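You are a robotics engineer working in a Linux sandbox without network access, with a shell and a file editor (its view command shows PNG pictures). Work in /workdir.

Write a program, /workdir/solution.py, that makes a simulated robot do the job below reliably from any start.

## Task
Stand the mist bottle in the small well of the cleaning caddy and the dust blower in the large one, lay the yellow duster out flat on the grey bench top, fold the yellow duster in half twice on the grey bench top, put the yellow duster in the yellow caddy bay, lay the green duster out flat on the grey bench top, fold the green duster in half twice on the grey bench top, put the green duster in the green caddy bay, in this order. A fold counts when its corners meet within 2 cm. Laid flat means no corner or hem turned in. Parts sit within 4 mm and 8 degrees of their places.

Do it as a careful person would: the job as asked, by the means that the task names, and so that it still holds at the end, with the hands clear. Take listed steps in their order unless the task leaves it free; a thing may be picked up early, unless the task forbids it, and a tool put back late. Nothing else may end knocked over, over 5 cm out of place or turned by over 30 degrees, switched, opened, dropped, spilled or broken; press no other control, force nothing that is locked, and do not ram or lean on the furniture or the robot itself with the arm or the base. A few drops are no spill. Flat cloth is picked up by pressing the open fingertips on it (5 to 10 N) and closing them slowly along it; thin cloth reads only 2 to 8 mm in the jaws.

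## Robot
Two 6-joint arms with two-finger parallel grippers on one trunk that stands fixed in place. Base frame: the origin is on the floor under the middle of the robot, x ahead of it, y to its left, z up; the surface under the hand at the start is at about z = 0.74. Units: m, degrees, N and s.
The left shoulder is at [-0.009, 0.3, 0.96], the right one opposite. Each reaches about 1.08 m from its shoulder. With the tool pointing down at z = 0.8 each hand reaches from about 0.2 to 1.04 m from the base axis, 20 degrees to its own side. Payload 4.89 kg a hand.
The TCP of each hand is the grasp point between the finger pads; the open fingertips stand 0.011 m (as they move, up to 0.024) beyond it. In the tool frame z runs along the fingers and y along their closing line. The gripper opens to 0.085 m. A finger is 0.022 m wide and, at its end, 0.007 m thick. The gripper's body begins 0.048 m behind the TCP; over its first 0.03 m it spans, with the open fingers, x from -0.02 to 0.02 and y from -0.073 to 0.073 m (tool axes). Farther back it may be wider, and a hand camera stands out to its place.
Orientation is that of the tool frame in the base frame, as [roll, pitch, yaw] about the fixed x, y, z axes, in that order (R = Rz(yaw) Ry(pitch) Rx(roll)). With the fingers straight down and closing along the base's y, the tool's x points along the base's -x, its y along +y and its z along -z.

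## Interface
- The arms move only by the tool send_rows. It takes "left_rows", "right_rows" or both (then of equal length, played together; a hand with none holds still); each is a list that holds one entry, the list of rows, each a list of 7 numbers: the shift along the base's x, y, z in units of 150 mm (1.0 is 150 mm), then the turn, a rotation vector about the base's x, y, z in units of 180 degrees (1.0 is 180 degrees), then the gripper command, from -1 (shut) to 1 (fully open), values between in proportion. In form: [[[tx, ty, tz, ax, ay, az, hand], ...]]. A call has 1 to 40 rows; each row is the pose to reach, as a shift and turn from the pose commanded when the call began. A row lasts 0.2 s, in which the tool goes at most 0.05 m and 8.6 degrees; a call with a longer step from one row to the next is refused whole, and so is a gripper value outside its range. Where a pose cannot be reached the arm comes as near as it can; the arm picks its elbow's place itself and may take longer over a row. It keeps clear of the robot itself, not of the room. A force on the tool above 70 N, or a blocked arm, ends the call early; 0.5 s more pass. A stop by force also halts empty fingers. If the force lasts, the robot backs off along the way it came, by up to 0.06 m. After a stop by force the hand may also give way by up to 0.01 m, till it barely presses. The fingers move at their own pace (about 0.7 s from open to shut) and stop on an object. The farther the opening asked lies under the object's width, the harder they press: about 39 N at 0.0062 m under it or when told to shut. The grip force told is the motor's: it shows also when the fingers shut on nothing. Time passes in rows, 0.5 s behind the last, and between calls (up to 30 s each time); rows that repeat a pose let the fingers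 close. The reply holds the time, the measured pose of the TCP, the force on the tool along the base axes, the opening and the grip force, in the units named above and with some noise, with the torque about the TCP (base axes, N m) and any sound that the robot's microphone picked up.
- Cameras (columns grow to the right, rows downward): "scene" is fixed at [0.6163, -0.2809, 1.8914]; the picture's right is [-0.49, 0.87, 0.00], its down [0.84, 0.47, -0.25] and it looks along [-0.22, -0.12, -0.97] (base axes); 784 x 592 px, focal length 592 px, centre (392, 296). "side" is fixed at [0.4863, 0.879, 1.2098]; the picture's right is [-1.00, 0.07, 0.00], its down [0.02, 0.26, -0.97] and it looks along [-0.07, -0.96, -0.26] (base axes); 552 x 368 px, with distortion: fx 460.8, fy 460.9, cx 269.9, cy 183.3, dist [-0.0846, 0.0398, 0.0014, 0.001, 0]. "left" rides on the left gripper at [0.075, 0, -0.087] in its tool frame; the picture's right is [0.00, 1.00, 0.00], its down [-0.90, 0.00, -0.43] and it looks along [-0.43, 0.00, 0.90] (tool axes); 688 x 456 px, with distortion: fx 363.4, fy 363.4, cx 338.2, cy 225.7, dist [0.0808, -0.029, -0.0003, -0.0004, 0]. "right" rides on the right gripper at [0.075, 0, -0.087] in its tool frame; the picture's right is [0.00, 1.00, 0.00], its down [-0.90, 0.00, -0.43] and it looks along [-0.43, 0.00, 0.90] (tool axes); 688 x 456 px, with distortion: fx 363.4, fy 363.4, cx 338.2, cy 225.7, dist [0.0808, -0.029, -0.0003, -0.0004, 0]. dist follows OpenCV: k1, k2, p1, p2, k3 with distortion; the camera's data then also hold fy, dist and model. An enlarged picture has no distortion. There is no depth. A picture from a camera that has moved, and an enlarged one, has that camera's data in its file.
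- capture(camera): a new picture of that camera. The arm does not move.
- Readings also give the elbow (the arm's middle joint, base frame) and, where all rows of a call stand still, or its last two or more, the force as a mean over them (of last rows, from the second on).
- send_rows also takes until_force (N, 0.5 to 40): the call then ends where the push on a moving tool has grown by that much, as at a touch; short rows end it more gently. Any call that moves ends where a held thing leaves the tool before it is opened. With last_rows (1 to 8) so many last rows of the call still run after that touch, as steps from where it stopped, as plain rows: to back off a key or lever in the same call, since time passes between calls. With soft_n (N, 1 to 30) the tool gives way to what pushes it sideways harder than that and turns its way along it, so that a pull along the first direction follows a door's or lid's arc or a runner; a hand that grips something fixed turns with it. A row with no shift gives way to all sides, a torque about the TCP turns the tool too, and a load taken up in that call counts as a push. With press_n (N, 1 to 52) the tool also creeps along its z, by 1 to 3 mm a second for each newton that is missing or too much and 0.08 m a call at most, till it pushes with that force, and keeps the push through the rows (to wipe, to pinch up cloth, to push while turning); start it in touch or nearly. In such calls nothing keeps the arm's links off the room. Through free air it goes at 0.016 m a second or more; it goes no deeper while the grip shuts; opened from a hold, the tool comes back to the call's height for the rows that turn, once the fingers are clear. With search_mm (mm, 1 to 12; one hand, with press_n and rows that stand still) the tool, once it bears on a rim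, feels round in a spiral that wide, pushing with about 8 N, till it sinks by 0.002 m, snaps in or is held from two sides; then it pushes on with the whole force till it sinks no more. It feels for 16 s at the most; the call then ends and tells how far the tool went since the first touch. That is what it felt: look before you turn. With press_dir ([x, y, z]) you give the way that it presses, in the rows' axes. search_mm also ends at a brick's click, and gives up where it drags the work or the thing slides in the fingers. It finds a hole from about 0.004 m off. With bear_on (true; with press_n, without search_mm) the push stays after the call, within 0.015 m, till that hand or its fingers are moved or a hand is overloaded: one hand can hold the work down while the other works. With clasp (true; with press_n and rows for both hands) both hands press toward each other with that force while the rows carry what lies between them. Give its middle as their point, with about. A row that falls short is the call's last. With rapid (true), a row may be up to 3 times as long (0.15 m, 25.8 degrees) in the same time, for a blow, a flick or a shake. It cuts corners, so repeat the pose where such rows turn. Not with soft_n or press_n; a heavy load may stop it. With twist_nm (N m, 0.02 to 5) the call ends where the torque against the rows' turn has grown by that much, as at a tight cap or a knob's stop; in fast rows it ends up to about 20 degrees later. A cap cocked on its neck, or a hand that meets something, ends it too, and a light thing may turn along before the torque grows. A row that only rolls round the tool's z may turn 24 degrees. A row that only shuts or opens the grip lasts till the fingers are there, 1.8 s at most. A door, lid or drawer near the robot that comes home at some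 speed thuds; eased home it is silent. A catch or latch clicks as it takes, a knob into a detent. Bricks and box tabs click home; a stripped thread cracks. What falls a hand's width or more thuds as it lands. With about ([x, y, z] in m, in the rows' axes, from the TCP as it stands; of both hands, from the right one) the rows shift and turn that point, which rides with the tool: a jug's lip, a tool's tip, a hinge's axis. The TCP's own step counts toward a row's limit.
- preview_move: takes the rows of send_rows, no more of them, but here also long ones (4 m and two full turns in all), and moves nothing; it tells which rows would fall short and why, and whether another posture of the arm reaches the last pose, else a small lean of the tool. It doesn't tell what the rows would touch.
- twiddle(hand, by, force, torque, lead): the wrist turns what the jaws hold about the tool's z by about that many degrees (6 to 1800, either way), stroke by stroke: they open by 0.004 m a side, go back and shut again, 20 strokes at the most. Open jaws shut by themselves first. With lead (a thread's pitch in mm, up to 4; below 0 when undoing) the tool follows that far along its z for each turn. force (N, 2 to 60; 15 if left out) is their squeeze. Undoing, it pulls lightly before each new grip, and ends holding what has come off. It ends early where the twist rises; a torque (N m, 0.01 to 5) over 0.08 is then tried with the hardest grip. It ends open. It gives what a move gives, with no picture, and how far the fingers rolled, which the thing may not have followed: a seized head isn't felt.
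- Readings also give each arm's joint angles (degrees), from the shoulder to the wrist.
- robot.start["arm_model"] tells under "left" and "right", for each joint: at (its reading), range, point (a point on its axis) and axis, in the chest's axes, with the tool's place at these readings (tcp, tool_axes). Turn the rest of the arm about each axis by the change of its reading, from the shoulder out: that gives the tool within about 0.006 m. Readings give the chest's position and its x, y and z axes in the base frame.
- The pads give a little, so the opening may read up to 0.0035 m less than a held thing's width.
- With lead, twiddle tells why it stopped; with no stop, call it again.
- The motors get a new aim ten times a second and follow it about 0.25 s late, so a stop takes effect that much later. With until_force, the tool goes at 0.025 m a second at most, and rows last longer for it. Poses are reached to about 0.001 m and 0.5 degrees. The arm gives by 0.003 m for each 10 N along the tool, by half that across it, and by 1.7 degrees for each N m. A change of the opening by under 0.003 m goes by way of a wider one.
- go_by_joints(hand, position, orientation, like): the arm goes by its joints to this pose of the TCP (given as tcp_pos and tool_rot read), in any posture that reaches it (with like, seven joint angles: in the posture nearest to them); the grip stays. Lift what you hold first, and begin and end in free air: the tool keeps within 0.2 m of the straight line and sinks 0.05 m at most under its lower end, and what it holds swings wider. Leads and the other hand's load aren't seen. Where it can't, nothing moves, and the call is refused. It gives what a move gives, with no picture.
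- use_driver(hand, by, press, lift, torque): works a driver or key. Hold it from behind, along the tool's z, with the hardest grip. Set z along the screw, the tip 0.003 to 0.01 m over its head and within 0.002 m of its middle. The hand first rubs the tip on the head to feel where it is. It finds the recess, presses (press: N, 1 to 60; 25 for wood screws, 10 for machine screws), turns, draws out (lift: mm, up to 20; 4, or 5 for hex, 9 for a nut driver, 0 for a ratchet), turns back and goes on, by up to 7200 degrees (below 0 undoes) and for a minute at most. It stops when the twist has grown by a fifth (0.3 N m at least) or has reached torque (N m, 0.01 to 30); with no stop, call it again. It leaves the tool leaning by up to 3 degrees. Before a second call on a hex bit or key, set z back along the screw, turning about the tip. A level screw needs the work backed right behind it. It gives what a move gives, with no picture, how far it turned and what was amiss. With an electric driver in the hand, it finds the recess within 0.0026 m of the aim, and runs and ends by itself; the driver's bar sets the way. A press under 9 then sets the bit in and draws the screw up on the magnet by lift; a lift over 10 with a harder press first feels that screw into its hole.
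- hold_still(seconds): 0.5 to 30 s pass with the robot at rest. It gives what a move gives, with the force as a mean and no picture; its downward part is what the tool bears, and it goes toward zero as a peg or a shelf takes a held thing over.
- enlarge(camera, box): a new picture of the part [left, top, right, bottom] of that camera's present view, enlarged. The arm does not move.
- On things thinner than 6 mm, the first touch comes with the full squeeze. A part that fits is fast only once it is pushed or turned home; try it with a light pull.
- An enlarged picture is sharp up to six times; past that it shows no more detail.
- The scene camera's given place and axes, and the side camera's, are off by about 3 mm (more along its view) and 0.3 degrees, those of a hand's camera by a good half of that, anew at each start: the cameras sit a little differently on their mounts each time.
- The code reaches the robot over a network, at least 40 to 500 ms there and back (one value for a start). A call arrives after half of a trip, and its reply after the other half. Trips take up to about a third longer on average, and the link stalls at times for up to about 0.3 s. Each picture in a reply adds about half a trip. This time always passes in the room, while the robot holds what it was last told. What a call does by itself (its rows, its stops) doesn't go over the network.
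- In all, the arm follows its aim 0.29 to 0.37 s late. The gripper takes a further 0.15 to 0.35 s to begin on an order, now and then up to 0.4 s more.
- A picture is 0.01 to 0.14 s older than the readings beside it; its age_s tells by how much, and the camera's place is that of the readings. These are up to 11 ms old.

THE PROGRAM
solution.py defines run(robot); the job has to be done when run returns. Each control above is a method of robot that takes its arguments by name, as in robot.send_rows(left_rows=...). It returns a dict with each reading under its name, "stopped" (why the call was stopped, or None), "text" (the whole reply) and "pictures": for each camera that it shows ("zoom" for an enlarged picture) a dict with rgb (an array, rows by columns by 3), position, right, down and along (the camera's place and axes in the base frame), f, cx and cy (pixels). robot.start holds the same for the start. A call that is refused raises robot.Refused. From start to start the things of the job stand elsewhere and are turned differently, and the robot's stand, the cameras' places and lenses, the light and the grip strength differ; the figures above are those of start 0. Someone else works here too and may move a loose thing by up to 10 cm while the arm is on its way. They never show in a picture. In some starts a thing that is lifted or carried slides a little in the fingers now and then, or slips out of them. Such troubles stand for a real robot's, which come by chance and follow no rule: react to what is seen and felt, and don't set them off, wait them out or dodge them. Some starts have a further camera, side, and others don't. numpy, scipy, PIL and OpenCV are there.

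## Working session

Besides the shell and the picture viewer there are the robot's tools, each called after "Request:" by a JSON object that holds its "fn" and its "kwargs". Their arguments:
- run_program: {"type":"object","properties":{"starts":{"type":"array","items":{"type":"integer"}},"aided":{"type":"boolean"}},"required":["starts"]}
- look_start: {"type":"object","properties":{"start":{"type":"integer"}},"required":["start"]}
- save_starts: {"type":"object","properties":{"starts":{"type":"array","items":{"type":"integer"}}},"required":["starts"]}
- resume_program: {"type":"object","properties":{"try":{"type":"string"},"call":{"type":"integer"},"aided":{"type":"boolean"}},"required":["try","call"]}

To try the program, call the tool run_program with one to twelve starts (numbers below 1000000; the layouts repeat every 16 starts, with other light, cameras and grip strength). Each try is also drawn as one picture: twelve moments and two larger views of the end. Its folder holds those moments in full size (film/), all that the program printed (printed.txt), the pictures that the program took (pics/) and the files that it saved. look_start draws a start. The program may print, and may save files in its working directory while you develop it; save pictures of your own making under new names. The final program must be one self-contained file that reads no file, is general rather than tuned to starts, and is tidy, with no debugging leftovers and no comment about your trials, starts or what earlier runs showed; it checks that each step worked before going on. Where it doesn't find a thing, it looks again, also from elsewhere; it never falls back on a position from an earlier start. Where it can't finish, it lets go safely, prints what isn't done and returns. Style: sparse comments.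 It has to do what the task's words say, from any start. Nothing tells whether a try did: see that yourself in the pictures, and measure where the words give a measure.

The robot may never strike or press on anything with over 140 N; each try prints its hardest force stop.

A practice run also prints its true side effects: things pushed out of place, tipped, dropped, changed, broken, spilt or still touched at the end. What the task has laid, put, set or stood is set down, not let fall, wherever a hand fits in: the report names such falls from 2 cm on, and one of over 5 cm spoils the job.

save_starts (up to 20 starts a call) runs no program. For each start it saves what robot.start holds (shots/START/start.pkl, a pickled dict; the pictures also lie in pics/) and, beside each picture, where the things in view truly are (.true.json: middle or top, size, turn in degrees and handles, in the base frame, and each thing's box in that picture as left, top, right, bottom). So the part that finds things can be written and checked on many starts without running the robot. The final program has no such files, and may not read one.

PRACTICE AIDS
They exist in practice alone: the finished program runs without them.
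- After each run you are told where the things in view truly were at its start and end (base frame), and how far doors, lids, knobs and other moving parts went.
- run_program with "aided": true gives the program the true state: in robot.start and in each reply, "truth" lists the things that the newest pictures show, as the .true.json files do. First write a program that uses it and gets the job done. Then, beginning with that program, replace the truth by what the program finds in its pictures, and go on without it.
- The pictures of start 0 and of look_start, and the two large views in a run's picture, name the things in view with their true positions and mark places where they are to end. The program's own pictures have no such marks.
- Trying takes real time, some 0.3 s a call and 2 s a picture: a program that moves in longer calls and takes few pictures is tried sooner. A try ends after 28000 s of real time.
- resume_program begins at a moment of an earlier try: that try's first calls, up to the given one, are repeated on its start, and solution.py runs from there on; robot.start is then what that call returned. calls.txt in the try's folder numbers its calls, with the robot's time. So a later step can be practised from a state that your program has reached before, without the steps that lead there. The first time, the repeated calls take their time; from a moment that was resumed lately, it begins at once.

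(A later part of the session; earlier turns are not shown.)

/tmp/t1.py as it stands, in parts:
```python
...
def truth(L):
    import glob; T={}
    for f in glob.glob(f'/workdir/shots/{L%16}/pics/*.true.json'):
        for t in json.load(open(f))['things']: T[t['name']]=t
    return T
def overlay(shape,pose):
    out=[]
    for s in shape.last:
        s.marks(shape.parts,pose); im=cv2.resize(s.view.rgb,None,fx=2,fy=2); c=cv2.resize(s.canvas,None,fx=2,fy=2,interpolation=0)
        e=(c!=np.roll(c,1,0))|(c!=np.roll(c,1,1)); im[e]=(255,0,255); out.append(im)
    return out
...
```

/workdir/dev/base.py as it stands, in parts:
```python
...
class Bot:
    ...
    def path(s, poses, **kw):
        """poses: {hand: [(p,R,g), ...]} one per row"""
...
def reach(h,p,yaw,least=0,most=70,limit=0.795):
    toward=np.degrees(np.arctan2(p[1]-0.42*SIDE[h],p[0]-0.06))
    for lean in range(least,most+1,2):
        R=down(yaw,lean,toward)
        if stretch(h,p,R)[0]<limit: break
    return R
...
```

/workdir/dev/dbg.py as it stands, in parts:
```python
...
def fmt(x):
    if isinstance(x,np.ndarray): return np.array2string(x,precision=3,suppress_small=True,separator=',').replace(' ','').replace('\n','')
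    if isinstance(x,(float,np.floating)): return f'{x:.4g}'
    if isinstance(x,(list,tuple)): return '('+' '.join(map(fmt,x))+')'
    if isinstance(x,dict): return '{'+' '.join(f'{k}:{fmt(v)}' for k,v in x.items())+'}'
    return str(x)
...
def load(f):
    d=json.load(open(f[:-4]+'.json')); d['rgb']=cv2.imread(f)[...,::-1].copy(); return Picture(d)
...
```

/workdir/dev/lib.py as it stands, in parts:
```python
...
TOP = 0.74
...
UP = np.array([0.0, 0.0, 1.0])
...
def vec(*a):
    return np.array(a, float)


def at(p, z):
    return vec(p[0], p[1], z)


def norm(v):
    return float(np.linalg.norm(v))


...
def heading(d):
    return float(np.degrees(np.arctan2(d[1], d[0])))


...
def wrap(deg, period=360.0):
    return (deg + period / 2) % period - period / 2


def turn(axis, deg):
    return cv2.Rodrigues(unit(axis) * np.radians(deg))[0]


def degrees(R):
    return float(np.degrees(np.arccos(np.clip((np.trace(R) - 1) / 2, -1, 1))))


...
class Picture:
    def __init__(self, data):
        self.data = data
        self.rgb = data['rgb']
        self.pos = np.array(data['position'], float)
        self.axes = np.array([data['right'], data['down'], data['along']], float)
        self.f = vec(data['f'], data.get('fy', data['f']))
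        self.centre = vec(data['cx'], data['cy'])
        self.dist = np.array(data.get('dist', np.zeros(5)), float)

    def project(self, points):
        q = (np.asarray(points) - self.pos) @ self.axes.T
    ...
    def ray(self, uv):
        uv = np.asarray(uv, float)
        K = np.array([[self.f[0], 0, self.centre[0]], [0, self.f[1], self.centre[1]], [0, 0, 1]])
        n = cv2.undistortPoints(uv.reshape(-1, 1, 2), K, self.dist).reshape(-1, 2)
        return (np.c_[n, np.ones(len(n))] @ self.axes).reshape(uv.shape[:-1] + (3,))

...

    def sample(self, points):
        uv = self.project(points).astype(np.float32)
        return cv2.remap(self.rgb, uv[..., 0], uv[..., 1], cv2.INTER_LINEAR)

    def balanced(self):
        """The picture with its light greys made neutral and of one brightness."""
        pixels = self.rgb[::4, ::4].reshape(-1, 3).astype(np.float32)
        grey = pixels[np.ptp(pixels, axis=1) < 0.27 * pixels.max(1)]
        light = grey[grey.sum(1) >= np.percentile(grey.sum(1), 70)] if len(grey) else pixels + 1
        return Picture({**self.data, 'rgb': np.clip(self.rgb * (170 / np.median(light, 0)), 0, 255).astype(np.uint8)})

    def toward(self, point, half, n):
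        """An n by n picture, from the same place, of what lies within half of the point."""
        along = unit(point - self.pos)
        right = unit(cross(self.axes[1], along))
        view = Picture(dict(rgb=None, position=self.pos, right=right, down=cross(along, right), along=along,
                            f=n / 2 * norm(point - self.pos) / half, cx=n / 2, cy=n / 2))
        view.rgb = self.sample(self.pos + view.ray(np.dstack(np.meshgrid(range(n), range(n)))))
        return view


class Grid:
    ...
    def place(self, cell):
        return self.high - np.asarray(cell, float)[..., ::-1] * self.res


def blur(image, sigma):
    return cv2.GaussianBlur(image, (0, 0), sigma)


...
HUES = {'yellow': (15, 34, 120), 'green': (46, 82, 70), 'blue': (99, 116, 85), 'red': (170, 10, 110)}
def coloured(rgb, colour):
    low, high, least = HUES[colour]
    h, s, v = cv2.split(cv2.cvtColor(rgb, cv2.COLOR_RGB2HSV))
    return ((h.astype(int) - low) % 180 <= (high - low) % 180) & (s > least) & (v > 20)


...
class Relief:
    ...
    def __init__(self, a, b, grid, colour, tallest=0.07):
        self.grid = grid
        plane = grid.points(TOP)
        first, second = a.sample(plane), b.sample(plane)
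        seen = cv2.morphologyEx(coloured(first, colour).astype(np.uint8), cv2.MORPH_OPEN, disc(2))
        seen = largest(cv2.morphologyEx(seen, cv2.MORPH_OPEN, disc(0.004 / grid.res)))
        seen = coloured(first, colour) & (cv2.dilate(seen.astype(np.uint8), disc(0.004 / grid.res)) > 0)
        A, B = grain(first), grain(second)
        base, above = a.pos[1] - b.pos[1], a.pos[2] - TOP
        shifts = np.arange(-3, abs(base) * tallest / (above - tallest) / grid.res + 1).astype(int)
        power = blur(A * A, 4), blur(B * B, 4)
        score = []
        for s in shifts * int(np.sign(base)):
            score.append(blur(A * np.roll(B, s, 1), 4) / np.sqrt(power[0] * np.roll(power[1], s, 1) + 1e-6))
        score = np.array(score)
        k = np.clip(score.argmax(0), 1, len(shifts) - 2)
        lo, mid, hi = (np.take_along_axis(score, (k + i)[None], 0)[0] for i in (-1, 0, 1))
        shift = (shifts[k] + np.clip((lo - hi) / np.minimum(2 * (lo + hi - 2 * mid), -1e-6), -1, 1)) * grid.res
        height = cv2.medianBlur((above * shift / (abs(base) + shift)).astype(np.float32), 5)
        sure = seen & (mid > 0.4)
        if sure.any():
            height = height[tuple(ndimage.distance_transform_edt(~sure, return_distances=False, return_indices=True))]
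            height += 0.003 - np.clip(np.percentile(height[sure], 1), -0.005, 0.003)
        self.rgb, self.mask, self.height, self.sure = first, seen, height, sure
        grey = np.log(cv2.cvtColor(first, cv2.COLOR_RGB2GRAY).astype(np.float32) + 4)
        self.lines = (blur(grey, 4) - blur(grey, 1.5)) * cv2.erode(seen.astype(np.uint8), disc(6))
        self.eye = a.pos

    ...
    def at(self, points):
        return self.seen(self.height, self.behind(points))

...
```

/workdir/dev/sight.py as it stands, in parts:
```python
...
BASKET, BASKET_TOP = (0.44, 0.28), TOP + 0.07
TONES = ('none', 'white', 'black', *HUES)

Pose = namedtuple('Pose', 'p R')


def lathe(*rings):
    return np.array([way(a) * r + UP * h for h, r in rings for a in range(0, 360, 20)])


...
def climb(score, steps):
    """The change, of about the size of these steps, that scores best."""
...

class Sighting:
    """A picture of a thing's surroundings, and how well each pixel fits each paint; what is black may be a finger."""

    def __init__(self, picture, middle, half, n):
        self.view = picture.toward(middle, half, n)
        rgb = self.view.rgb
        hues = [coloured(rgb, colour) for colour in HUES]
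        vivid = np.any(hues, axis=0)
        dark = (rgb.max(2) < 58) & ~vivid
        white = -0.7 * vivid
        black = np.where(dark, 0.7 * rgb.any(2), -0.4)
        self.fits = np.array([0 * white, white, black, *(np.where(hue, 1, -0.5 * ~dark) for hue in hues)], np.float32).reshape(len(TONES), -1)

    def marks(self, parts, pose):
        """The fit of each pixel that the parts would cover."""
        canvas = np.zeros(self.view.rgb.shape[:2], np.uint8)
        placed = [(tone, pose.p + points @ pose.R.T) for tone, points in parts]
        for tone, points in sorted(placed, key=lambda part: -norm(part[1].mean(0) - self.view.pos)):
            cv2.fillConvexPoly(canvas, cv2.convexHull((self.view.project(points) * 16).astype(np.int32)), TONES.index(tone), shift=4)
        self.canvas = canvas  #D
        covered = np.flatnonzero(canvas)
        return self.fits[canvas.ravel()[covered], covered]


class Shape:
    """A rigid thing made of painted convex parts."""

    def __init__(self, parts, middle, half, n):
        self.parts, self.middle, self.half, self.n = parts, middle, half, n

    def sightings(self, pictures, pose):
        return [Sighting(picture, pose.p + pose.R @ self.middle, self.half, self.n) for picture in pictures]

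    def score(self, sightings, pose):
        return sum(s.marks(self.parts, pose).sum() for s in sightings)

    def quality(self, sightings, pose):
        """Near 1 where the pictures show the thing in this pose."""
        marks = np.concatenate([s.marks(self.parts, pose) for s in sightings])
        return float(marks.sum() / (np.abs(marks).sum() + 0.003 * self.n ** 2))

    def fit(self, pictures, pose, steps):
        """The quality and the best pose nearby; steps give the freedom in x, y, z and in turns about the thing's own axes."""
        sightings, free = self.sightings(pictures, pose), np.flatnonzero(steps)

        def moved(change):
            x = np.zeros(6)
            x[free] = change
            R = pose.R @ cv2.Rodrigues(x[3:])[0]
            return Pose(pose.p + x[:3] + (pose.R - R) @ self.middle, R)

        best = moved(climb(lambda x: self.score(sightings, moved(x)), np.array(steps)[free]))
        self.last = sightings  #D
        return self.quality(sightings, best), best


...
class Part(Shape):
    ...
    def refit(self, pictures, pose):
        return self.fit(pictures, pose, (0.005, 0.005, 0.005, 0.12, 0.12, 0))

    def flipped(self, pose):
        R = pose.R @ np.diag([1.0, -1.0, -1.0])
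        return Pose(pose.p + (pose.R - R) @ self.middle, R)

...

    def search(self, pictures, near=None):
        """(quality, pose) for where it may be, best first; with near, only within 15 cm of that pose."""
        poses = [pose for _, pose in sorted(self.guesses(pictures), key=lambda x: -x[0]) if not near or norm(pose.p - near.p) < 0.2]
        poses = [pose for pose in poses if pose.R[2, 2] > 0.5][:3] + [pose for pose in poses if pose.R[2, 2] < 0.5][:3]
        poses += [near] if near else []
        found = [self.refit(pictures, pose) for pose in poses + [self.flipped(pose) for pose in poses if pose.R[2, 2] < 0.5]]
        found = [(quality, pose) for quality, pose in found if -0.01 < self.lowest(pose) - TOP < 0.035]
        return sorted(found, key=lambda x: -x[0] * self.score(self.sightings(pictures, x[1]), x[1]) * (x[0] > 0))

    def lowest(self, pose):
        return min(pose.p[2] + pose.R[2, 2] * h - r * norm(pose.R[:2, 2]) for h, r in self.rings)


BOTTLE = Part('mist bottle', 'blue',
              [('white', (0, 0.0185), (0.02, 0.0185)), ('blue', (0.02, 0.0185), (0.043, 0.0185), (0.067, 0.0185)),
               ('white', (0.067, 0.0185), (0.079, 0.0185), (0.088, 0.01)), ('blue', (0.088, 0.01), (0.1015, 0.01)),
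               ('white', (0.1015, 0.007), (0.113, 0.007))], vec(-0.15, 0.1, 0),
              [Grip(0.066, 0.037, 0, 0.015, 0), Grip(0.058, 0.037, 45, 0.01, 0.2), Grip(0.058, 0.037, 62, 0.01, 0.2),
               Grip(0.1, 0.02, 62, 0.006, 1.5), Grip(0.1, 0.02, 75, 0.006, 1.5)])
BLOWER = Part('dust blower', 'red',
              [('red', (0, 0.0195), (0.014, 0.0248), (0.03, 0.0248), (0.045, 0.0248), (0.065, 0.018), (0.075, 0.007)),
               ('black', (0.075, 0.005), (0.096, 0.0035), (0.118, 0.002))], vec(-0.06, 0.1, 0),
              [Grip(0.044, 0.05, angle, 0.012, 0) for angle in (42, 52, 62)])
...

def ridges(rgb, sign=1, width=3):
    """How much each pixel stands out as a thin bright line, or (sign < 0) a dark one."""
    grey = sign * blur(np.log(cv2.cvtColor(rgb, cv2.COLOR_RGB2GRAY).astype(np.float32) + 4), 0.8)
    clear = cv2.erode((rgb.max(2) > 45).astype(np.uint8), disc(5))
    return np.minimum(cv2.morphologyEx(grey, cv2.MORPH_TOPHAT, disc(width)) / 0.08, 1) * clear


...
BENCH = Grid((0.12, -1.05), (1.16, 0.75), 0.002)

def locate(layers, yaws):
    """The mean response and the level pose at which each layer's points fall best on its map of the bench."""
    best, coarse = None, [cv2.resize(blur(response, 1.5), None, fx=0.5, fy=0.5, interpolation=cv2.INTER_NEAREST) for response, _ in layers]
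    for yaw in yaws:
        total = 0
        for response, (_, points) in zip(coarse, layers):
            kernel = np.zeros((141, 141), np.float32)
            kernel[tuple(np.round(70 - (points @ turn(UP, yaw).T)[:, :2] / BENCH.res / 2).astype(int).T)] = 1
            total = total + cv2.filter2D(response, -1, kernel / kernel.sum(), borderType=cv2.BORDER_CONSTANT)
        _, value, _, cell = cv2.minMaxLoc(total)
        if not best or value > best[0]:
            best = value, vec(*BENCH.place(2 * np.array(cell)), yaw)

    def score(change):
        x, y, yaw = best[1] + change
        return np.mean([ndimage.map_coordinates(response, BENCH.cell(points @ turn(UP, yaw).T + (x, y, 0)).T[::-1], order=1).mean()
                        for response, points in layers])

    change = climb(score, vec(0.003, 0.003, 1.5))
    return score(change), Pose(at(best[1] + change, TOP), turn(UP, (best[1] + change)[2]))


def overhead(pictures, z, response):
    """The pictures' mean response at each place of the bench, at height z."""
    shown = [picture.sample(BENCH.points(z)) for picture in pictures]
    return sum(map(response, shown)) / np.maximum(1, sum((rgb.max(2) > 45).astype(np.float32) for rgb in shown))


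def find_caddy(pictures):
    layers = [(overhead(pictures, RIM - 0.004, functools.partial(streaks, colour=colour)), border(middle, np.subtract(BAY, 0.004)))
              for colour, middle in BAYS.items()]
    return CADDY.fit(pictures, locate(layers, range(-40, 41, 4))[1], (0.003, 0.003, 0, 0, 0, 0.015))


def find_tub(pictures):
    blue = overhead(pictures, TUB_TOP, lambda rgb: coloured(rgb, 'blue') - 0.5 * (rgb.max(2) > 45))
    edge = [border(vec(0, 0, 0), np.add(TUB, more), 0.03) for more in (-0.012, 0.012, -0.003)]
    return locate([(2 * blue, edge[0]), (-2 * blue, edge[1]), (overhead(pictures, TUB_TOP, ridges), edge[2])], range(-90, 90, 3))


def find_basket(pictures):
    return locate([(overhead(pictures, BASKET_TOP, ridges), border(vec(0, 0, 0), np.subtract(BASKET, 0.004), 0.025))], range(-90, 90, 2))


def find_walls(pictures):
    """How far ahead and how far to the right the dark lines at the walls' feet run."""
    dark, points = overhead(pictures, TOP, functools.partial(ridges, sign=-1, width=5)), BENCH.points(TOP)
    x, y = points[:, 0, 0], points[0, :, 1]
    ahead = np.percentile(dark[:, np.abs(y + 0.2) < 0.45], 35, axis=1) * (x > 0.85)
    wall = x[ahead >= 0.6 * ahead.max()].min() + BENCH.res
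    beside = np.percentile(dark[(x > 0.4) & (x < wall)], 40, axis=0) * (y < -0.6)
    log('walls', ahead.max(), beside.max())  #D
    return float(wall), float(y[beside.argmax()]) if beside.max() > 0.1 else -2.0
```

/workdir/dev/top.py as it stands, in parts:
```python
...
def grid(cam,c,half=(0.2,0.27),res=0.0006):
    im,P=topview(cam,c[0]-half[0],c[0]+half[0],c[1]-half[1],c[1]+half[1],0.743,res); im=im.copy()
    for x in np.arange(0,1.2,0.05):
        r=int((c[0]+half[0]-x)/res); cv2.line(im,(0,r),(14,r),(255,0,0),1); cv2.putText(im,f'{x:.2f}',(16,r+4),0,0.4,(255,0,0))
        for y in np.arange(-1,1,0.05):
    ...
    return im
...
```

Request:
{"fn": "run_program", "kwargs": {"starts": [168,169,170,171,172,173,174,175], "aided": true}}

```text
start 168: the program ran to its end; ended at 9 s after 7 calls; force stops 0; side effects: none; picture: runs/022_start168/film.png
truly, at the start (base frame, m): mist bottle middle [0.517, -0.134, 0.8], turned 155.0 degrees; dust blower middle [0.668, -0.021, 0.799], turned 45.0 degrees; yellow duster middle [0.399, -0.525, 0.765]; grey bench top top [0.598, -0.177, 0.74], turned -90.0 degrees; yellow caddy bay top [0.535, -0.142, 0.744], turned -90.0 degrees; green duster middle [0.555, -0.555, 0.762]; green caddy bay top [0.342, -0.142, 0.744], turned -90.0 degrees; cloth tub middle [0.487, -0.536, 0.765], turned -101.0 degrees; cleaning caddy middle [0.438, -0.105, 0.753], turned -90.0 degrees
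truly, at the end (base frame, m): mist bottle middle [0.517, -0.134, 0.8], turned 155.0 degrees; dust blower middle [0.668, -0.021, 0.799], turned 45.0 degrees; yellow duster middle [0.399, -0.525, 0.765]; grey bench top top [0.598, -0.177, 0.74], turned -90.0 degrees; yellow caddy bay top [0.535, -0.142, 0.744], turned -90.0 degrees; green duster middle [0.555, -0.555, 0.762]; green caddy bay top [0.342, -0.142, 0.744], turned -90.0 degrees

start 169: the program ran to its end; ended at 9 s after 7 calls; force stops 0; side effects: none; picture: runs/022_start169/film.png
truly, at the start (base frame, m): mist bottle middle [0.433, -0.238, 0.8], turned -162.0 degrees; dust blower middle [0.545, -0.214, 0.803], turned 72.0 degrees; yellow duster middle [0.646, -0.594, 0.765]; grey bench top top [0.648, -0.227, 0.74], turned -90.0 degrees; yellow caddy bay top [0.585, -0.192, 0.744], turned -90.0 degrees; green duster middle [0.489, -0.569, 0.762]; green caddy bay top [0.392, -0.192, 0.744], turned -90.0 degrees; cloth tub middle [0.558, -0.586, 0.765], turned 81.0 degrees; cleaning caddy middle [0.488, -0.155, 0.753], turned -90.0 degrees
truly, at the end (base frame, m): mist bottle middle [0.433, -0.238, 0.8], turned -162.0 degrees; dust blower middle [0.545, -0.214, 0.803], turned 72.0 degrees; yellow duster middle [0.646, -0.594, 0.765]; grey bench top top [0.648, -0.227, 0.74], turned -90.0 degrees; yellow caddy bay top [0.585, -0.192, 0.744], turned -90.0 degrees; green duster middle [0.489, -0.569, 0.762]; green caddy bay top [0.392, -0.192, 0.744], turned -90.0 degrees

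start 170: the program ran to its end; ended at 8 s after 7 calls; force stops 0; side effects: none; picture: runs/022_start170/film.png
truly, at the start (base frame, m): mist bottle middle [0.432, -0.196, 0.796], turned -65.0 degrees; dust blower middle [0.66, 0.138, 0.799], turned -106.0 degrees; yellow duster middle [0.366, -0.531, 0.765]; grey bench top top [0.598, -0.077, 0.74], turned -90.0 degrees; yellow caddy bay top [0.535, -0.042, 0.744], turned -90.0 degrees; green duster middle [0.523, -0.553, 0.762]; green caddy bay top [0.342, -0.042, 0.744], turned -90.0 degrees; cloth tub middle [0.454, -0.537, 0.765], turned -98.0 degrees; cleaning caddy middle [0.438, -0.005, 0.753], turned -90.0 degrees
truly, at the end (base frame, m): mist bottle middle [0.432, -0.196, 0.796], turned -65.0 degrees; dust blower middle [0.66, 0.138, 0.799], turned -106.0 degrees; yellow duster middle [0.366, -0.531, 0.765]; grey bench top top [0.598, -0.077, 0.74], turned -90.0 degrees; yellow caddy bay top [0.535, -0.042, 0.744], turned -90.0 degrees; green duster middle [0.523, -0.553, 0.762]; green caddy bay top [0.342, -0.042, 0.744], turned -90.0 degrees

start 171: the program ran to its end; ended at 9 s after 7 calls; force stops 0; side effects: none; picture: runs/022_start171/film.png
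truly, at the start (base frame, m): mist bottle middle [0.6, 0.062, 0.796], turned 178.0 degrees; dust blower middle [0.528, 0.019, 0.811], turned 148.0 degrees; yellow duster middle [0.342, -0.656, 0.765]; grey bench top top [0.598, -0.177, 0.74], turned -90.0 degrees; yellow caddy bay top [0.535, -0.142, 0.744], turned -90.0 degrees; green duster middle [0.5, -0.671, 0.762]; green caddy bay top [0.342, -0.142, 0.744], turned -90.0 degrees; cleaning caddy middle [0.438, -0.105, 0.753], turned -90.0 degrees; cloth tub middle [0.431, -0.658, 0.765], turned -95.0 degrees
truly, at the end (base frame, m): mist bottle middle [0.6, 0.062, 0.796], turned 178.0 degrees; dust blower middle [0.528, 0.019, 0.811], turned 148.0 degrees; yellow duster middle [0.342, -0.656, 0.765]; grey bench top top [0.598, -0.177, 0.74], turned -90.0 degrees; yellow caddy bay top [0.535, -0.142, 0.744], turned -90.0 degrees; green duster middle [0.5, -0.671, 0.762]; green caddy bay top [0.342, -0.142, 0.744], turned -90.0 degrees

start 172: the program ran to its end; ended at 9 s after 7 calls; force stops 0; side effects: none; picture: runs/022_start172/film.png
truly, at the start (base frame, m): mist bottle middle [0.425, 0.108, 0.766], turned -68.0 degrees; dust blower middle [0.509, 0.191, 0.799], turned 46.0 degrees; yellow duster middle [0.595, -0.363, 0.765]; grey bench top top [0.598, -0.077, 0.74], turned -90.0 degrees; yellow caddy bay top [0.534, -0.042, 0.744], turned -90.0 degrees; green duster middle [0.438, -0.389, 0.762]; green caddy bay top [0.341, -0.042, 0.744], turned -90.0 degrees; cleaning caddy middle [0.438, -0.005, 0.753], turned -90.0 degrees; cloth tub middle [0.509, -0.383, 0.765], turned 99.0 degrees
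truly, at the end (base frame, m): mist bottle middle [0.425, 0.108, 0.766], turned -68.0 degrees; dust blower middle [0.509, 0.191, 0.799], turned 46.0 degrees; yellow duster middle [0.595, -0.363, 0.765]; grey bench top top [0.598, -0.077, 0.74], turned -90.0 degrees; yellow caddy bay top [0.534, -0.042, 0.744], turned -90.0 degrees; green duster middle [0.438, -0.389, 0.762]; green caddy bay top [0.341, -0.042, 0.744], turned -90.0 degrees

start 173: the program ran to its end; ended at 9 s after 7 calls; force stops 0; side effects: none; picture: runs/022_start173/film.png
truly, at the start (base frame, m): mist bottle middle [0.449, -0.048, 0.796], turned 102.0 degrees; dust blower middle [0.649, -0.386, 0.799], turned -50.0 degrees; yellow duster middle [0.649, -0.582, 0.765]; grey bench top top [0.648, -0.277, 0.74], turned -90.0 degrees; yellow caddy bay top [0.585, -0.242, 0.744], turned -90.0 degrees; green duster middle [0.493, -0.611, 0.762]; green caddy bay top [0.392, -0.242, 0.744], turned -90.0 degrees; cloth tub middle [0.563, -0.604, 0.765], turned 101.0 degrees; cleaning caddy middle [0.488, -0.205, 0.753], turned -90.0 degrees; teal t-shirt middle [0.607, 0.275, 0.774]; wash basket middle [0.51, 0.282, 0.775], turned -90.0 degrees; teal t-shirt middle [0.413, 0.29, 0.774]
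truly, at the end (base frame, m): mist bottle middle [0.449, -0.048, 0.796], turned 102.0 degrees; dust blower middle [0.649, -0.386, 0.799], turned -50.0 degrees; yellow duster middle [0.649, -0.582, 0.765]; grey bench top top [0.648, -0.277, 0.74], turned -90.0 degrees; yellow caddy bay top [0.585, -0.242, 0.744], turned -90.0 degrees; green duster middle [0.493, -0.611, 0.762]; green caddy bay top [0.392, -0.242, 0.744], turned -90.0 degrees

start 174: the program ran to its end; ended at 8 s after 7 calls; force stops 0; side effects: none; picture: runs/022_start174/film.png
truly, at the start (base frame, m): mist bottle middle [0.604, -0.214, 0.8], turned -43.0 degrees; dust blower middle [0.656, -0.367, 0.799], turned -107.0 degrees; yellow duster middle [0.396, -0.7, 0.765]; grey bench top top [0.648, -0.227, 0.74], turned -90.0 degrees; yellow caddy bay top [0.585, -0.192, 0.744], turned -90.0 degrees; green duster middle [0.555, -0.683, 0.762]; green caddy bay top [0.392, -0.192, 0.744], turned -90.0 degrees; cleaning caddy middle [0.488, -0.155, 0.753], turned -90.0 degrees; cloth tub middle [0.484, -0.685, 0.765], turned -84.0 degrees
truly, at the end (base frame, m): mist bottle middle [0.604, -0.214, 0.8], turned -43.0 degrees; dust blower middle [0.656, -0.367, 0.799], turned -107.0 degrees; yellow duster middle [0.396, -0.7, 0.765]; grey bench top top [0.648, -0.227, 0.74], turned -90.0 degrees; yellow caddy bay top [0.585, -0.192, 0.744], turned -90.0 degrees; green duster middle [0.555, -0.683, 0.762]; green caddy bay top [0.392, -0.192, 0.744], turned -90.0 degrees

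start 175: the program ran to its end; ended at 10 s after 7 calls; force stops 0; side effects: none; picture: runs/022_start175/film.png
truly, at the start (base frame, m): mist bottle middle [0.458, -0.159, 0.8], turned -90.0 degrees; dust blower middle [0.64, 0.056, 0.76], turned -149.0 degrees; yellow duster middle [0.568, -0.743, 0.765]; grey bench top top [0.648, -0.227, 0.74], turned -90.0 degrees; yellow caddy bay top [0.585, -0.192, 0.744], turned -90.0 degrees; green duster middle [0.724, -0.774, 0.762]; green caddy bay top [0.392, -0.192, 0.744], turned -90.0 degrees; cleaning caddy middle [0.488, -0.155, 0.753], turned -90.0 degrees; cloth tub middle [0.656, -0.754, 0.765], turned -101.0 degrees; teal t-shirt middle [0.607, 0.325, 0.774]
truly, at the end (base frame, m): mist bottle middle [0.458, -0.159, 0.8], turned -90.0 degrees; dust blower middle [0.64, 0.056, 0.76], turned -149.0 degrees; yellow duster middle [0.568, -0.743, 0.765]; grey bench top top [0.648, -0.227, 0.74], turned -90.0 degrees; yellow caddy bay top [0.585, -0.192, 0.744], turned -90.0 degrees; green duster middle [0.724, -0.774, 0.762]; green caddy bay top [0.392, -0.192, 0.744], turned -90.0 degrees
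```

```bash
cd /workdir; mkdir -p dev/data; for s in $(seq 160 175); do cp runs/02[12]_start$s/O.pkl dev/data/O$((s-160)).pkl; done
cat > /tmp/t5.py <<'E'
import sys; sys.path.insert(0,'/tmp')
from t1 import *
import sight
sight.log=lambda *a:print('   ',*map(fmt,a),end='')
for s in map(int,sys.argv[1:]):
    S=[Picture(d).balanced() for d in pickle.load(open(f'/workdir/dev/data/O{s}.pkl','rb'))]; T=truth(s); cx,cy,_=T['grey bench top']['top']; t=time.time()
    r=lambda x:np.round(x).astype(int).tolist()
    q,c=find_caddy(S); print(s,'caddy',round(q,2),r((c.p-T['cleaning caddy']['centre'])[:2]*1000),round(heading(c.R[:,0]),1),end=' ')
    q,p=find_tub(S); tub=T.get('cloth tub',{'centre':[0.656,-0.754,0],'yaw':-101}); print('tub',round(q,2),r((p.p-tub['centre'])[:2]*1000),round(wrap(heading(p.R[:,0])-tub['yaw']-90,180),1),end=' ')
    q,p=find_basket(S); print('basket',round(q,2),r((p.p[:2]-(cx-0.138,cy+0.559))*1000),round(heading(p.R[:,0]),1),end='')
    w=find_walls(S); print(fmt((w[0]-cx,w[1]-cy)),round(time.time()-t,1))
    for part in (BOTTLE,BLOWER):
        t=time.time(); f=part.search(S); H=part.rings[-1][0]
        print('     ',[(round(q,2),r(((p.p+p.R[:,2]*H/2)-T[part.name]['centre'])*1000),r(np.degrees(np.arccos(p.R[2,2])))) for q,p in f[:1]+[x for x in f if norm(x[1].p-f[0][1].p)>0.02][:1]],round(time.time()-t,1),end='')
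    print()
E
cd /tmp; (python3 /tmp/t5.py 0 1 2 3 4 5 6 7 > a.txt 2>&1 &  python3 /tmp/t5.py 8 9 10 11 12 13 14 15 > b.txt 2>&1; wait); cat a.txt b.txt
```

```text
0 caddy 0.64 [-2, -2] -0.1 tub 0.41 [-5, 2] -0.5 basket 0.74 [-2, -2] 0.0    walls 1 0.1313(0.386 -0.701) 9.1
      [(0.75, [0, -2, -3], 1), (0.21, [6, -13, -49], 91)] 7.8      [(0.85, [3, -4, -5], 4), (0.71, [31, -19, -43], 100)] 7.2
1 caddy 0.72 [-2, 0] -0.0 tub 0.65 [-3, 2] -0.6 basket 0.8 [-2, 0] 0.0    walls 1 0.9512(0.39 -0.699) 17.7
      [(0.63, [1, 0, -2], 1), (0.39, [0, 0, -29], 94)] 11.0      [(0.87, [0, 0, -1], 1), (0.7, [20, 18, -38], 109)] 8.0
2 caddy 0.69 [-1, 0] 0.2 tub 0.54 [-6, -1] -0.1 basket 0.81 [-4, -2] -0.0    walls 1 1(0.394 -0.703) 15.6
      [(0.66, [-1, 0, 1], 1), (0.26, [9, -11, -46], 92)] 9.1      [(0.86, [-1, -1, 1], 1), (0.67, [12, 24, -38], 111)] 7.8
3 caddy 0.76 [-1, -1] -0.1 tub 0.6 [-5, 2] 0.2 basket 0.85 [0, -2] -0.0    walls 1 0.05511(0.394 -1.723) 15.0
      [(0.7, [-2, -1, 3], 88), (0.55, [27, -1, 3], 88)] 13.9      [(0.87, [-1, -1, 4], 1), (0.76, [25, -7, -26], 92)] 9.2
4 caddy 0.7 [-1, 0] -0.1 tub 0.51 [0, -5] -1.5 basket 0.83 [-2, -2] -0.0    walls 1 0.7986(0.392 -0.703) 16.8
      [(0.62, [-1, -1, 2], 1), (0.12, [8, -1, -35], 99)] 11.0      [(0.94, [-2, -1, 1], 0), (0.74, [22, 19, -36], 101)] 11.1
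5 caddy 0.64 [-2, 2] 0.2 tub 0.42 [-2, 7] 0.3 basket 0.79 [-2, 0] 0.0    walls 0.9962 0.1158(0.392 -0.695) 18.2
      [(0.56, [-3, 1, 4], 1), (0.21, [-2, -1, -35], 104)] 11.5      [(0.62, [-6, 2, 6], 3), (0.49, [29, 23, -25], 84)] 9.1
6 caddy 0.77 [-2, -2] -0.1 tub 0.61 [-4, -3] -0.3 basket 0.76 [-2, -2] 0.0    walls 1 0.8004(0.396 -0.705) 18.3
      [(0.81, [-2, -3, 5], 1), (0.25, [-3, 10, -43], 91)] 7.8      [(0.91, [-2, -2, 4], 1), (0.73, [14, 23, -30], 100)] 5.9
7 caddy 0.6 [0, 1] 0.1 tub 0.6 [-2, 1] 0.4 basket 0.8 [0, -2] 0.0    walls 0.9917 0.9328(0.398 -0.701) 13.4
      [(0.59, [-2, 2, 6], 3), (0.21, [623, 895, -15], 76)] 12.8      [(0.92, [-2, 0, 5], 1), (0.77, [15, -21, -15], 75)] 7.2
8 caddy 0.68 [-2, 0] -0.2 tub 0.66 [-3, 3] -0.3 basket 0.82 [0, -2] 0.0    walls 0.9348 0.7832(0.392 -0.697) 9.7
      [(0.77, [-4, 0, 5], 1), (0.35, [2, -3, -35], 97)] 8.6      [(0.75, [-2, -1, 5], 2), (0.63, [29, -6, -36], 109)] 7.8
9 caddy 0.68 [0, 1] 0.3 tub 0.65 [-3, 4] -0.2 basket 0.81 [-4, 0] 0.0    walls 0.6603 0.9545(0.394 -0.703) 17.1
      [(0.65, [-2, 1, 3], 2), (0.15, [5, 3, -31], 103)] 10.7      [(0.92, [-1, 0, 3], 1), (0.66, [18, 24, -27], 92)] 9.4
10 caddy 0.73 [0, -2] 0.2 tub 0.7 [3, 1] 0.1 basket 0.77 [-2, -2] 0.0    walls 1 0.9449(0.398 -0.701) 15.0
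      [(0.62, [1, -2, 3], 1), (0.05, [-19, -1, -24], 71)] 9.5      [(0.86, [0, -1, 5], 1), (0.71, [22, 22, -27], 92)] 8.6
11 caddy 0.7 [-4, 0] 0.0 tub 0.69 [-1, 4] -0.2 basket 0.84 [-4, -2] 0.0    walls 1 0.6927(0.386 -0.695) 14.9
      [(0.56, [-5, -1, 4], 1), (0.23, [5, 8, -43], 101)] 10.9      [(0.91, [-5, -1, 3], 0), (0.71, [14, 21, -32], 105)] 9.5
12 caddy 0.72 [-2, 0] -0.1 tub 0.61 [-3, 0] -0.2 basket 0.78 [-2, 0] -0.0    walls 0.8202 0.984(0.394 -0.699) 19.2
      [(0.87, [-3, 0, 3], 81), (0.68, [-8, 26, -1], 97)] 14.5      [(0.89, [-4, 0, 6], 0), (0.7, [17, 18, -34], 107)] 5.4
13 caddy 0.71 [-1, -2] -0.1 tub 0.55 [-4, -1] -0.3 basket 0.8 [-2, -4] 0.1    walls 0.9515 0.03318(0.396 -1.723) 17.4
      [(0.73, [-3, -4, 4], 2), (0.21, [3, -18, -37], 85)] 10.4      [(0.85, [-2, -2, 6], 1), (0.78, [28, -9, -33], 108)] 9.0
14 caddy 0.68 [-2, -2] 0.4 tub 0.61 [-2, 1] -0.2 basket 0.82 [-2, -4] -0.0    walls 1 0.9096(0.392 -0.701) 17.0
      [(0.76, [-4, -2, 5], 1), (0.38, [9, -9, -42], 93)] 8.7      [(0.89, [-4, 0, 7], 2), (0.77, [28, -6, -35], 104)] 7.2
15 caddy 0.62 [-1, 0] -0.0 tub 0.47 [0, -1] -0.7 basket 0.63 [-5, -1] -0.4    walls 0.7167 0.08235(0.392 -1.773) 13.4
      [(0.74, [-1, 0, -3], 1), (0.23, [-12, -2, -34], 99)] 12.4      [(0.73, [0, 0, -6], 102), (0.73, [-21, -11, 24], 56)] 8.9
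```

```bash
cd /tmp; python3 -m cProfile -s tottime /tmp/t5.py 4 2>&1 | head -32; nproc
```

```text
4 caddy 0.7 [-1, 0] -0.1 tub 0.51 [0, -5] -1.5 basket 0.83 [-2, -2] -0.0    walls 1 0.7986(0.392 -0.703) 12.6
      [(0.62, [-1, -1, 2], 1), (0.12, [8, -1, -35], 99)] 10.1      [(0.94, [-2, -1, 1], 0), (0.74, [22, 19, -36], 101)] 10.2
         2919253 function calls (2900894 primitive calls) in 35.168 seconds

   Ordered by: internal time

   ncalls  tottime  percall  cumtime  percall filename:lineno(function)
    51400    6.535    0.000    8.254    0.000 lib.py:176(project)
      312    4.411    0.014    4.411    0.014 {filter2D}
    15163    3.441    0.000    3.441    0.000 {method 'nonzero' of 'numpy.ndarray' objects}
    15144    3.193    0.000   14.548    0.001 sight.py:52(marks)
   123816    2.928    0.000    2.928    0.000 {method 'reduce' of 'numpy.ufunc' objects}
      330    1.328    0.004    1.328    0.004 {undistortPoints}
    51188    0.589    0.000    0.589    0.000 {fillConvexPoly}
    51404    0.584    0.000    0.584    0.000 _methods.py:98(_clip)
    52199    0.567    0.000    1.372    0.000 _methods.py:117(_mean)
    51188    0.548    0.000    0.548    0.000 {convexHull}
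      237    0.476    0.002    0.478    0.002 shape_base.py:380(stack)
      212    0.418    0.002    0.418    0.002 {remap}
      772    0.408    0.001    0.744    0.001 lib.py:254(coloured)
    53135    0.381    0.000    0.709    0.000 _linalg.py:2623(norm)
    52576    0.341    0.000    0.341    0.000 {method 'astype' of 'numpy.ndarray' objects}
    52199    0.272    0.000    0.334    0.000 _methods.py:75(_count_reduce_items)
       44    0.268    0.006   15.404    0.350 _optimize.py:700(_minimize_neldermead)
    91/88    0.267    0.003    0.280    0.003 {built-in method _imp.create_dynamic}
      508    0.241    0.000    0.241    0.000 {built-in method marshal.loads}
      784    0.229    0.000    0.229    0.000 {cvtColor}
      330    0.229    0.001    0.237    0.001 _index_tricks_impl.py:344(__getitem__)
        3    0.222    0.074    5.077    1.692 sight.py:173(locate)
     4712    0.221    0.000    0.221    0.000 {Rodrigues}
    51188    0.220    0.000    2.466    0.000 sight.py:56(<lambda>)
    51404    0.217    0.000    0.992    0.000 fromnumeric.py:2241(clip)
2
```

```bash
cd /workdir; python3 - <<'E'
s=open('dev/sight.py').read()
a=s.index("class Sighting:"); b=s.index("    def fit(self, pictures")
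s=s[:a]+'''class Sighting:
    """A picture of a thing's surroundings, each pixel sorted by its tone."""

    def __init__(self, picture, middle, half, n):
        view = self.view = picture.toward(middle, half, n)
        bright = view.rgb.max(2)
        self.tones = np.select([bright == 0, *(coloured(view.rgb, colour) for colour in HUES), bright < 58],
                               [TONES.index(tone) for tone in ('none', *HUES, 'black')], TONES.index('white')).astype(np.uint8)

    def marks(self, shape, pose):
        """The marks for the pixels that the shape would cover, by its tone there and theirs."""
        view, canvas = self.view, np.zeros_like(self.tones)
        eye = (view.pos - pose.p) @ pose.R
        q = (shape.points - eye) @ (view.axes @ pose.R).T
        uv = ((q[:, :2] / q[:, 2:] * view.f + view.centre) * 16).astype(np.int32)
        for k in np.argsort(-((shape.middles - eye) ** 2).sum(1)):
            cv2.fillConvexPoly(canvas, cv2.convexHull(uv[shape.ends[k]:shape.ends[k + 1]]), shape.tones[k], shift=4)
        self.canvas = canvas  #D
        return MARKS * cv2.calcHist([canvas, self.tones], [0, 1], None, [len(TONES)] * 2, [0, len(TONES)] * 2)


class Shape:
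    """A rigid thing made of painted convex parts."""

    def __init__(self, parts, middle, half, n):
        self.middle, self.half, self.n = middle, half, n
        self.tones = [TONES.index(tone) for tone, _ in parts]
        self.points = np.vstack([points for _, points in parts])
        self.middles = np.array([points.mean(0) for _, points in parts])
        self.ends = np.cumsum([0] + [len(points) for _, points in parts])

    def sightings(self, pictures, pose):
        return [Sighting(picture, pose.p + pose.R @ self.middle, self.half, self.n) for picture in pictures]

    def score(self, sightings, pose):
        return sum(s.marks(self, pose).sum() for s in sightings)

    def quality(self, sightings, pose):
        """Near 1 where the pictures show the thing in this pose."""
        marks = sum(s.marks(self, pose) for s in sightings)
        return float(marks.sum() / (np.abs(marks).sum() + 0.003 * self.n ** 2))

'''+s[b:]
s=s.replace("TONES = ('none', 'white', 'black', *HUES)\n",'''TONES = ('none', 'white', 'black', *HUES)
# What a painted tone (row) earns on a pixel's tone (column); a black pixel may be a finger in front of it.
MARKS = np.array([[0] * 7, [0, 0, 0] + [-0.7] * 4, [0, -0.4, 0.7] + [-0.4] * 4,
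                  *([0, -0.5, 0] + [1 if i == j else -0.5 for j in range(4)] for i in range(4))])
''')
a=s.index("    def search(self"); b=s.index("    def lowest(")
s=s[:a]+'''    def search(self, pictures, near=None):
        """(quality, pose) for where it may be, best first; with near, only round that pose."""
        poses, guesses = [near] if near else [], sorted(self.guesses(pictures), key=lambda x: -x[0])
        for score, pose in guesses:
            alike = [other for other in poses if (other.R[2, 2] > 0.5) == (pose.R[2, 2] > 0.5)]
            if (len(alike) < 2 and score > 0.4 * guesses[0][0] and not (near and norm(pose.p - near.p) > 0.2)
                    and all(norm(pose.p - other.p) > 0.02 for other in alike)):
                poses.append(pose)
        found = [self.refit(pictures, pose) for pose in poses + [self.flipped(pose) for pose in poses if pose.R[2, 2] < 0.5]]
        found = [(quality, pose) for quality, pose in found if quality > 0.25 and -0.01 < self.lowest(pose) - TOP < 0.022]
        return sorted(found, key=lambda x: -x[0] * self.score(self.sightings(pictures, x[1]), x[1]))

'''+s[b:]
a=s.index("def locate("); b=s.index("def overhead(")
s=s[:a]+'''def locate(layers, yaws):
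    """The mean response and the level pose at which each layer's points fall best on its map of the bench."""
    soft, best = [(blur(response, 2.5), points) for response, points in layers], None
    for yaw in yaws:
        total = 0
        for response, points in soft:
            kernel = np.zeros((91, 91), np.float32)
            kernel[tuple(np.round(45 - (points @ turn(UP, yaw).T)[:, :2] / BENCH.res / 3).astype(int).T)] = 1
            total = total + cv2.filter2D(response[::3, ::3], -1, kernel / kernel.sum(), borderType=cv2.BORDER_CONSTANT)
        _, value, _, cell = cv2.minMaxLoc(total)
        if not best or value > best[0]:
            best = value, vec(*BENCH.place(3 * np.array(cell)), yaw)

    def score(maps, x, y, yaw):
        return np.mean([ndimage.map_coordinates(response, BENCH.cell(points @ turn(UP, yaw).T + (x, y, 0)).T[::-1], order=1).mean()
                        for response, points in maps])

    found = best[1]
    for maps in (soft, layers):
        found = found + climb(lambda change: score(maps, *(found + change)), vec(0.002, 0.002, 1))
    return score(layers, *found), Pose(at(found, TOP), turn(UP, found[2]))


'''+s[b:]
s=s.replace("    return sum(map(response, shown)) / np.maximum(1, sum((rgb.max(2) > 45).astype(np.float32) for rgb in shown))","    return sum(map(response, shown)).astype(np.float32) / np.maximum(1, sum(lit(rgb).astype(np.float32) for rgb in shown))")
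s=s.replace("def ridges(","def lit(rgb):\n    return cv2.cvtColor(rgb, cv2.COLOR_RGB2HSV)[..., 2] > 45\n\n\ndef ridges(")
s=s.replace("(rgb.max(2) > 45).astype(np.uint8)","lit(rgb).astype(np.uint8)").replace("0.5 * (rgb.max(2) > 45)","0.5 * lit(rgb)")
s=s.replace("[picture.sample(BENCH.points(z)) for picture in pictures]","[picture.flat(BENCH, z) for picture in pictures]")
s=s.replace("range(-90, 90, 2))","range(-90, 90, 3))").replace("[(x > 0.4) & (x < wall)], 40,","[(x > 0.4) & (x < wall)], 65,").replace(".min() + BENCH.res",".min()").replace("> 0.1 else","> 0.25 else")
s=s.replace("for a in range(0, 360, 20)])","for a in range(0, 360, 24)])")
open('dev/sight.py','w').write(s)
s=open('dev/lib.py').read()
s=s.replace('''        view.rgb = self.sample(self.pos + view.ray(np.dstack(np.meshgrid(range(n), range(n)))))
        return view
''','''        view.rgb = self.warp(view.axes.T @ np.array([[1, 0, -n / 2], [0, 1, -n / 2], [0, 0, view.f[0]]]), (n, n))
        return view
''')
s=s.replace('''    def sample(self, points):
        uv = self.project(points).astype(np.float32)
        return cv2.remap(self.rgb, uv[..., 0], uv[..., 1], cv2.INTER_LINEAR)
''','''    def warp(self, rays, size):
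        """The picture seen along rays @ (column, row, 1); black where it does not reach."""
        H = np.linalg.inv(self.axes @ rays)
        maps = cv2.initUndistortRectifyMap(self.K, self.dist, H, np.eye(3), size, cv2.CV_32FC1)
        x, y, z = (a * np.arange(size[0]) + b * np.arange(size[1])[:, None] + c for a, b, c in self.axes @ rays)
        return cv2.remap(self.rgb, *maps, cv2.INTER_LINEAR) * (np.maximum(np.abs(x), np.abs(y)) < 1.3 * z)[..., None]

    def flat(self, grid, z):
        """The picture laid on a level raster at height z."""
        return self.warp(np.c_[(0, -grid.res, 0), (-grid.res, 0, 0), at(grid.high, z) - self.pos], grid.shape[::-1])
''')
s=s.replace('''        K = np.array([[self.f[0], 0, self.centre[0]], [0, self.f[1], self.centre[1]], [0, 0, 1]])
        n = cv2.undistortPoints(uv.reshape(-1, 1, 2), K, self.dist).reshape(-1, 2)''','''        n = cv2.undistortPoints(uv.reshape(-1, 1, 2), self.K, self.dist).reshape(-1, 2)''')
s=s.replace('''np.zeros(5)), float)
''','''np.zeros(5)), float)
        self.K = np.array([[self.f[0], 0, self.centre[0]], [0, self.f[1], self.centre[1]], [0, 0, 1]])
''')
s=s.replace('''        plane = grid.points(TOP)
        first, second = a.sample(plane), b.sample(plane)''','''        first, second = a.flat(grid, TOP), b.flat(grid, TOP)''')
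open('dev/lib.py','w').write(s)
s=open('/tmp/t1.py').read().replace('s.marks(shape.parts,pose)','s.marks(shape,pose)'); open('/tmp/t1.py','w').write(s)
E
cd /tmp; export OMP_NUM_THREADS=1; (python3 /tmp/t5.py 0 1 2 3 4 5 6 7 > a.txt 2>&1 &  python3 /tmp/t5.py 8 9 10 11 12 13 14 15 > b.txt 2>&1; wait); cat a.txt b.txt
```

```text
0 caddy 0.64 [-2, -2] -0.1 tub 0.42 [-14, 3] -0.6 basket 0.74 [-2, -2] 0.0    walls 1 0.9128(0.384 -0.703) 4.1
      [(0.75, [0, -2, -3], 1)] 0.7      [(0.85, [4, -4, -4], 5), (0.71, [32, -20, -42], 99)] 1.9
1 caddy 0.72 [-2, 0] 0.0 tub 0.65 [-3, 2] -0.6 basket 0.8 [-2, 0] 0.0    walls 1 1(0.388 -0.699) 4.9
      [(0.63, [1, 0, -2], 1), (0.39, [0, 0, -29], 94)] 2.0      [(0.87, [0, 1, 0], 1), (0.68, [27, -17, -27], 88)] 1.8
2 caddy 0.69 [-1, 0] 0.2 tub 0.54 [-6, -1] -0.1 basket 0.81 [-4, -2] 0.0    walls 1 1(0.392 -0.703) 5.0
      [(0.66, [-1, 0, 1], 2)] 0.7      [(0.86, [-1, -1, 1], 1), (0.67, [13, 25, -38], 109)] 1.6
3 caddy 0.76 [-1, -1] -0.0 tub 0.6 [-5, 2] 0.2 basket 0.85 [0, -2] -0.0    walls 1 1(0.392 -0.699) 4.5
      [(0.7, [-1, -1, 3], 88), (0.55, [27, -1, 4], 87)] 1.7      [(0.88, [-2, -1, 3], 1), (0.75, [28, 11, -32], 98)] 2.0
4 caddy 0.7 [-1, 0] -0.1 tub 0.51 [0, -5] -1.5 basket 0.83 [-2, -2] -0.0    walls 1 1(0.39 -0.703) 4.4
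      [(0.62, [-2, -1, 3], 1)] 0.6      [(0.94, [-2, -1, 2], 1), (0.74, [22, 20, -35], 98)] 2.1
5 caddy 0.64 [-2, 1] 0.1 tub 0.42 [-2, 6] -0.1 basket 0.79 [-2, 0] 0.0    walls 0.9962 0.8489(0.39 -0.699) 3.3
      [(0.56, [-3, 1, 4], 1)] 0.6      [(0.63, [-6, 2, 5], 4), (0.52, [18, 30, -23], 80)] 1.5
6 caddy 0.77 [-2, -2] -0.1 tub 0.61 [-4, -3] -0.3 basket 0.77 [-2, -2] 0.0    walls 1 1(0.394 -0.705) 3.5
      [(0.81, [-2, -2, 4], 0)] 0.7      [(0.91, [-2, -2, 5], 1), (0.73, [13, 23, -31], 101)] 1.9
7 caddy 0.6 [0, 1] 0.0 tub 0.6 [-2, 1] 0.4 basket 0.8 [0, -2] 0.0    walls 0.9917 1(0.396 -0.699) 3.9
      [(0.59, [-1, 1, 5], 1)] 0.6      [(0.92, [-2, 0, 5], 2), (0.76, [25, 11, -28], 94)] 3.6
8 caddy 0.68 [-2, 0] -0.1 tub 0.66 [-3, 3] -0.3 basket 0.82 [0, -2] 0.0    walls 0.9348 1(0.39 -0.697) 3.9
      [(0.77, [-4, 0, 4], 0), (0.33, [4, 12, -41], 95)] 1.9      [(0.75, [-1, 0, 5], 3), (0.58, [30, -6, -30], 98)] 1.9
9 caddy 0.68 [0, 1] 0.1 tub 0.65 [-3, 4] -0.2 basket 0.81 [-4, 0] 0.0    walls 0.6603 1(0.392 -0.703) 5.0
      [(0.66, [-1, 1, 3], 1)] 0.6      [(0.92, [-1, 0, 3], 1), (0.66, [18, 24, -27], 91)] 2.2
10 caddy 0.73 [0, -2] 0.2 tub 0.7 [3, 1] 0.1 basket 0.77 [-2, -2] 0.0    walls 1 1(0.396 -0.701) 4.8
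      [(0.62, [1, -1, 3], 2)] 0.6      [(0.86, [-1, 0, 5], 1), (0.72, [20, 20, -25], 93)] 2.0
11 caddy 0.7 [-4, 0] 0.1 tub 0.69 [-1, 4] -0.1 basket 0.84 [-4, -2] 0.0    walls 1 1(0.384 -0.697) 4.4
      [(0.56, [-5, -1, 3], 1)] 0.6      [(0.91, [-4, -1, 3], 1), (0.72, [12, 20, -35], 111)] 2.0
12 caddy 0.72 [-2, 0] -0.1 tub 0.61 [-3, 0] -0.2 basket 0.78 [-2, 0] 0.0    walls 0.8202 1(0.392 -0.699) 4.0
      [(0.87, [-3, 0, 4], 81), (0.68, [-8, 26, -1], 99)] 2.1      [(0.89, [-4, 0, 6], 1), (0.7, [17, 18, -32], 106)] 2.2
13 caddy 0.71 [-1, -2] 0.0 tub 0.55 [-4, -1] -0.3 basket 0.8 [-2, -4] 0.1    walls 0.9515 0.9682(0.394 -0.705) 5.0
      [(0.73, [-3, -4, 4], 2)] 1.0      [(0.86, [-3, -1, 6], 2), (0.7, [21, -28, -25], 87)] 2.2
14 caddy 0.68 [-2, -2] 0.4 tub 0.6 [-1, 0] 0.3 basket 0.82 [-2, -4] 0.0    walls 1 1(0.39 -0.701) 3.2
      [(0.77, [-3, -1, 5], 1), (0.37, [7, -8, -39], 91)] 1.7      [(0.88, [-4, 0, 6], 0), (0.78, [25, -5, -31], 104)] 1.9
15 caddy 0.61 [-1, 0] -0.0 tub 0.47 [0, -1] -0.7 basket 0.63 [-5, -1] -0.4    walls 0.7167 0.9924(0.39 -0.703) 3.9
      [(0.74, [0, 0, -3], 1)] 0.8      [(0.73, [0, 1, -4], 100), (0.72, [-20, -11, 23], 57)] 2.3
```

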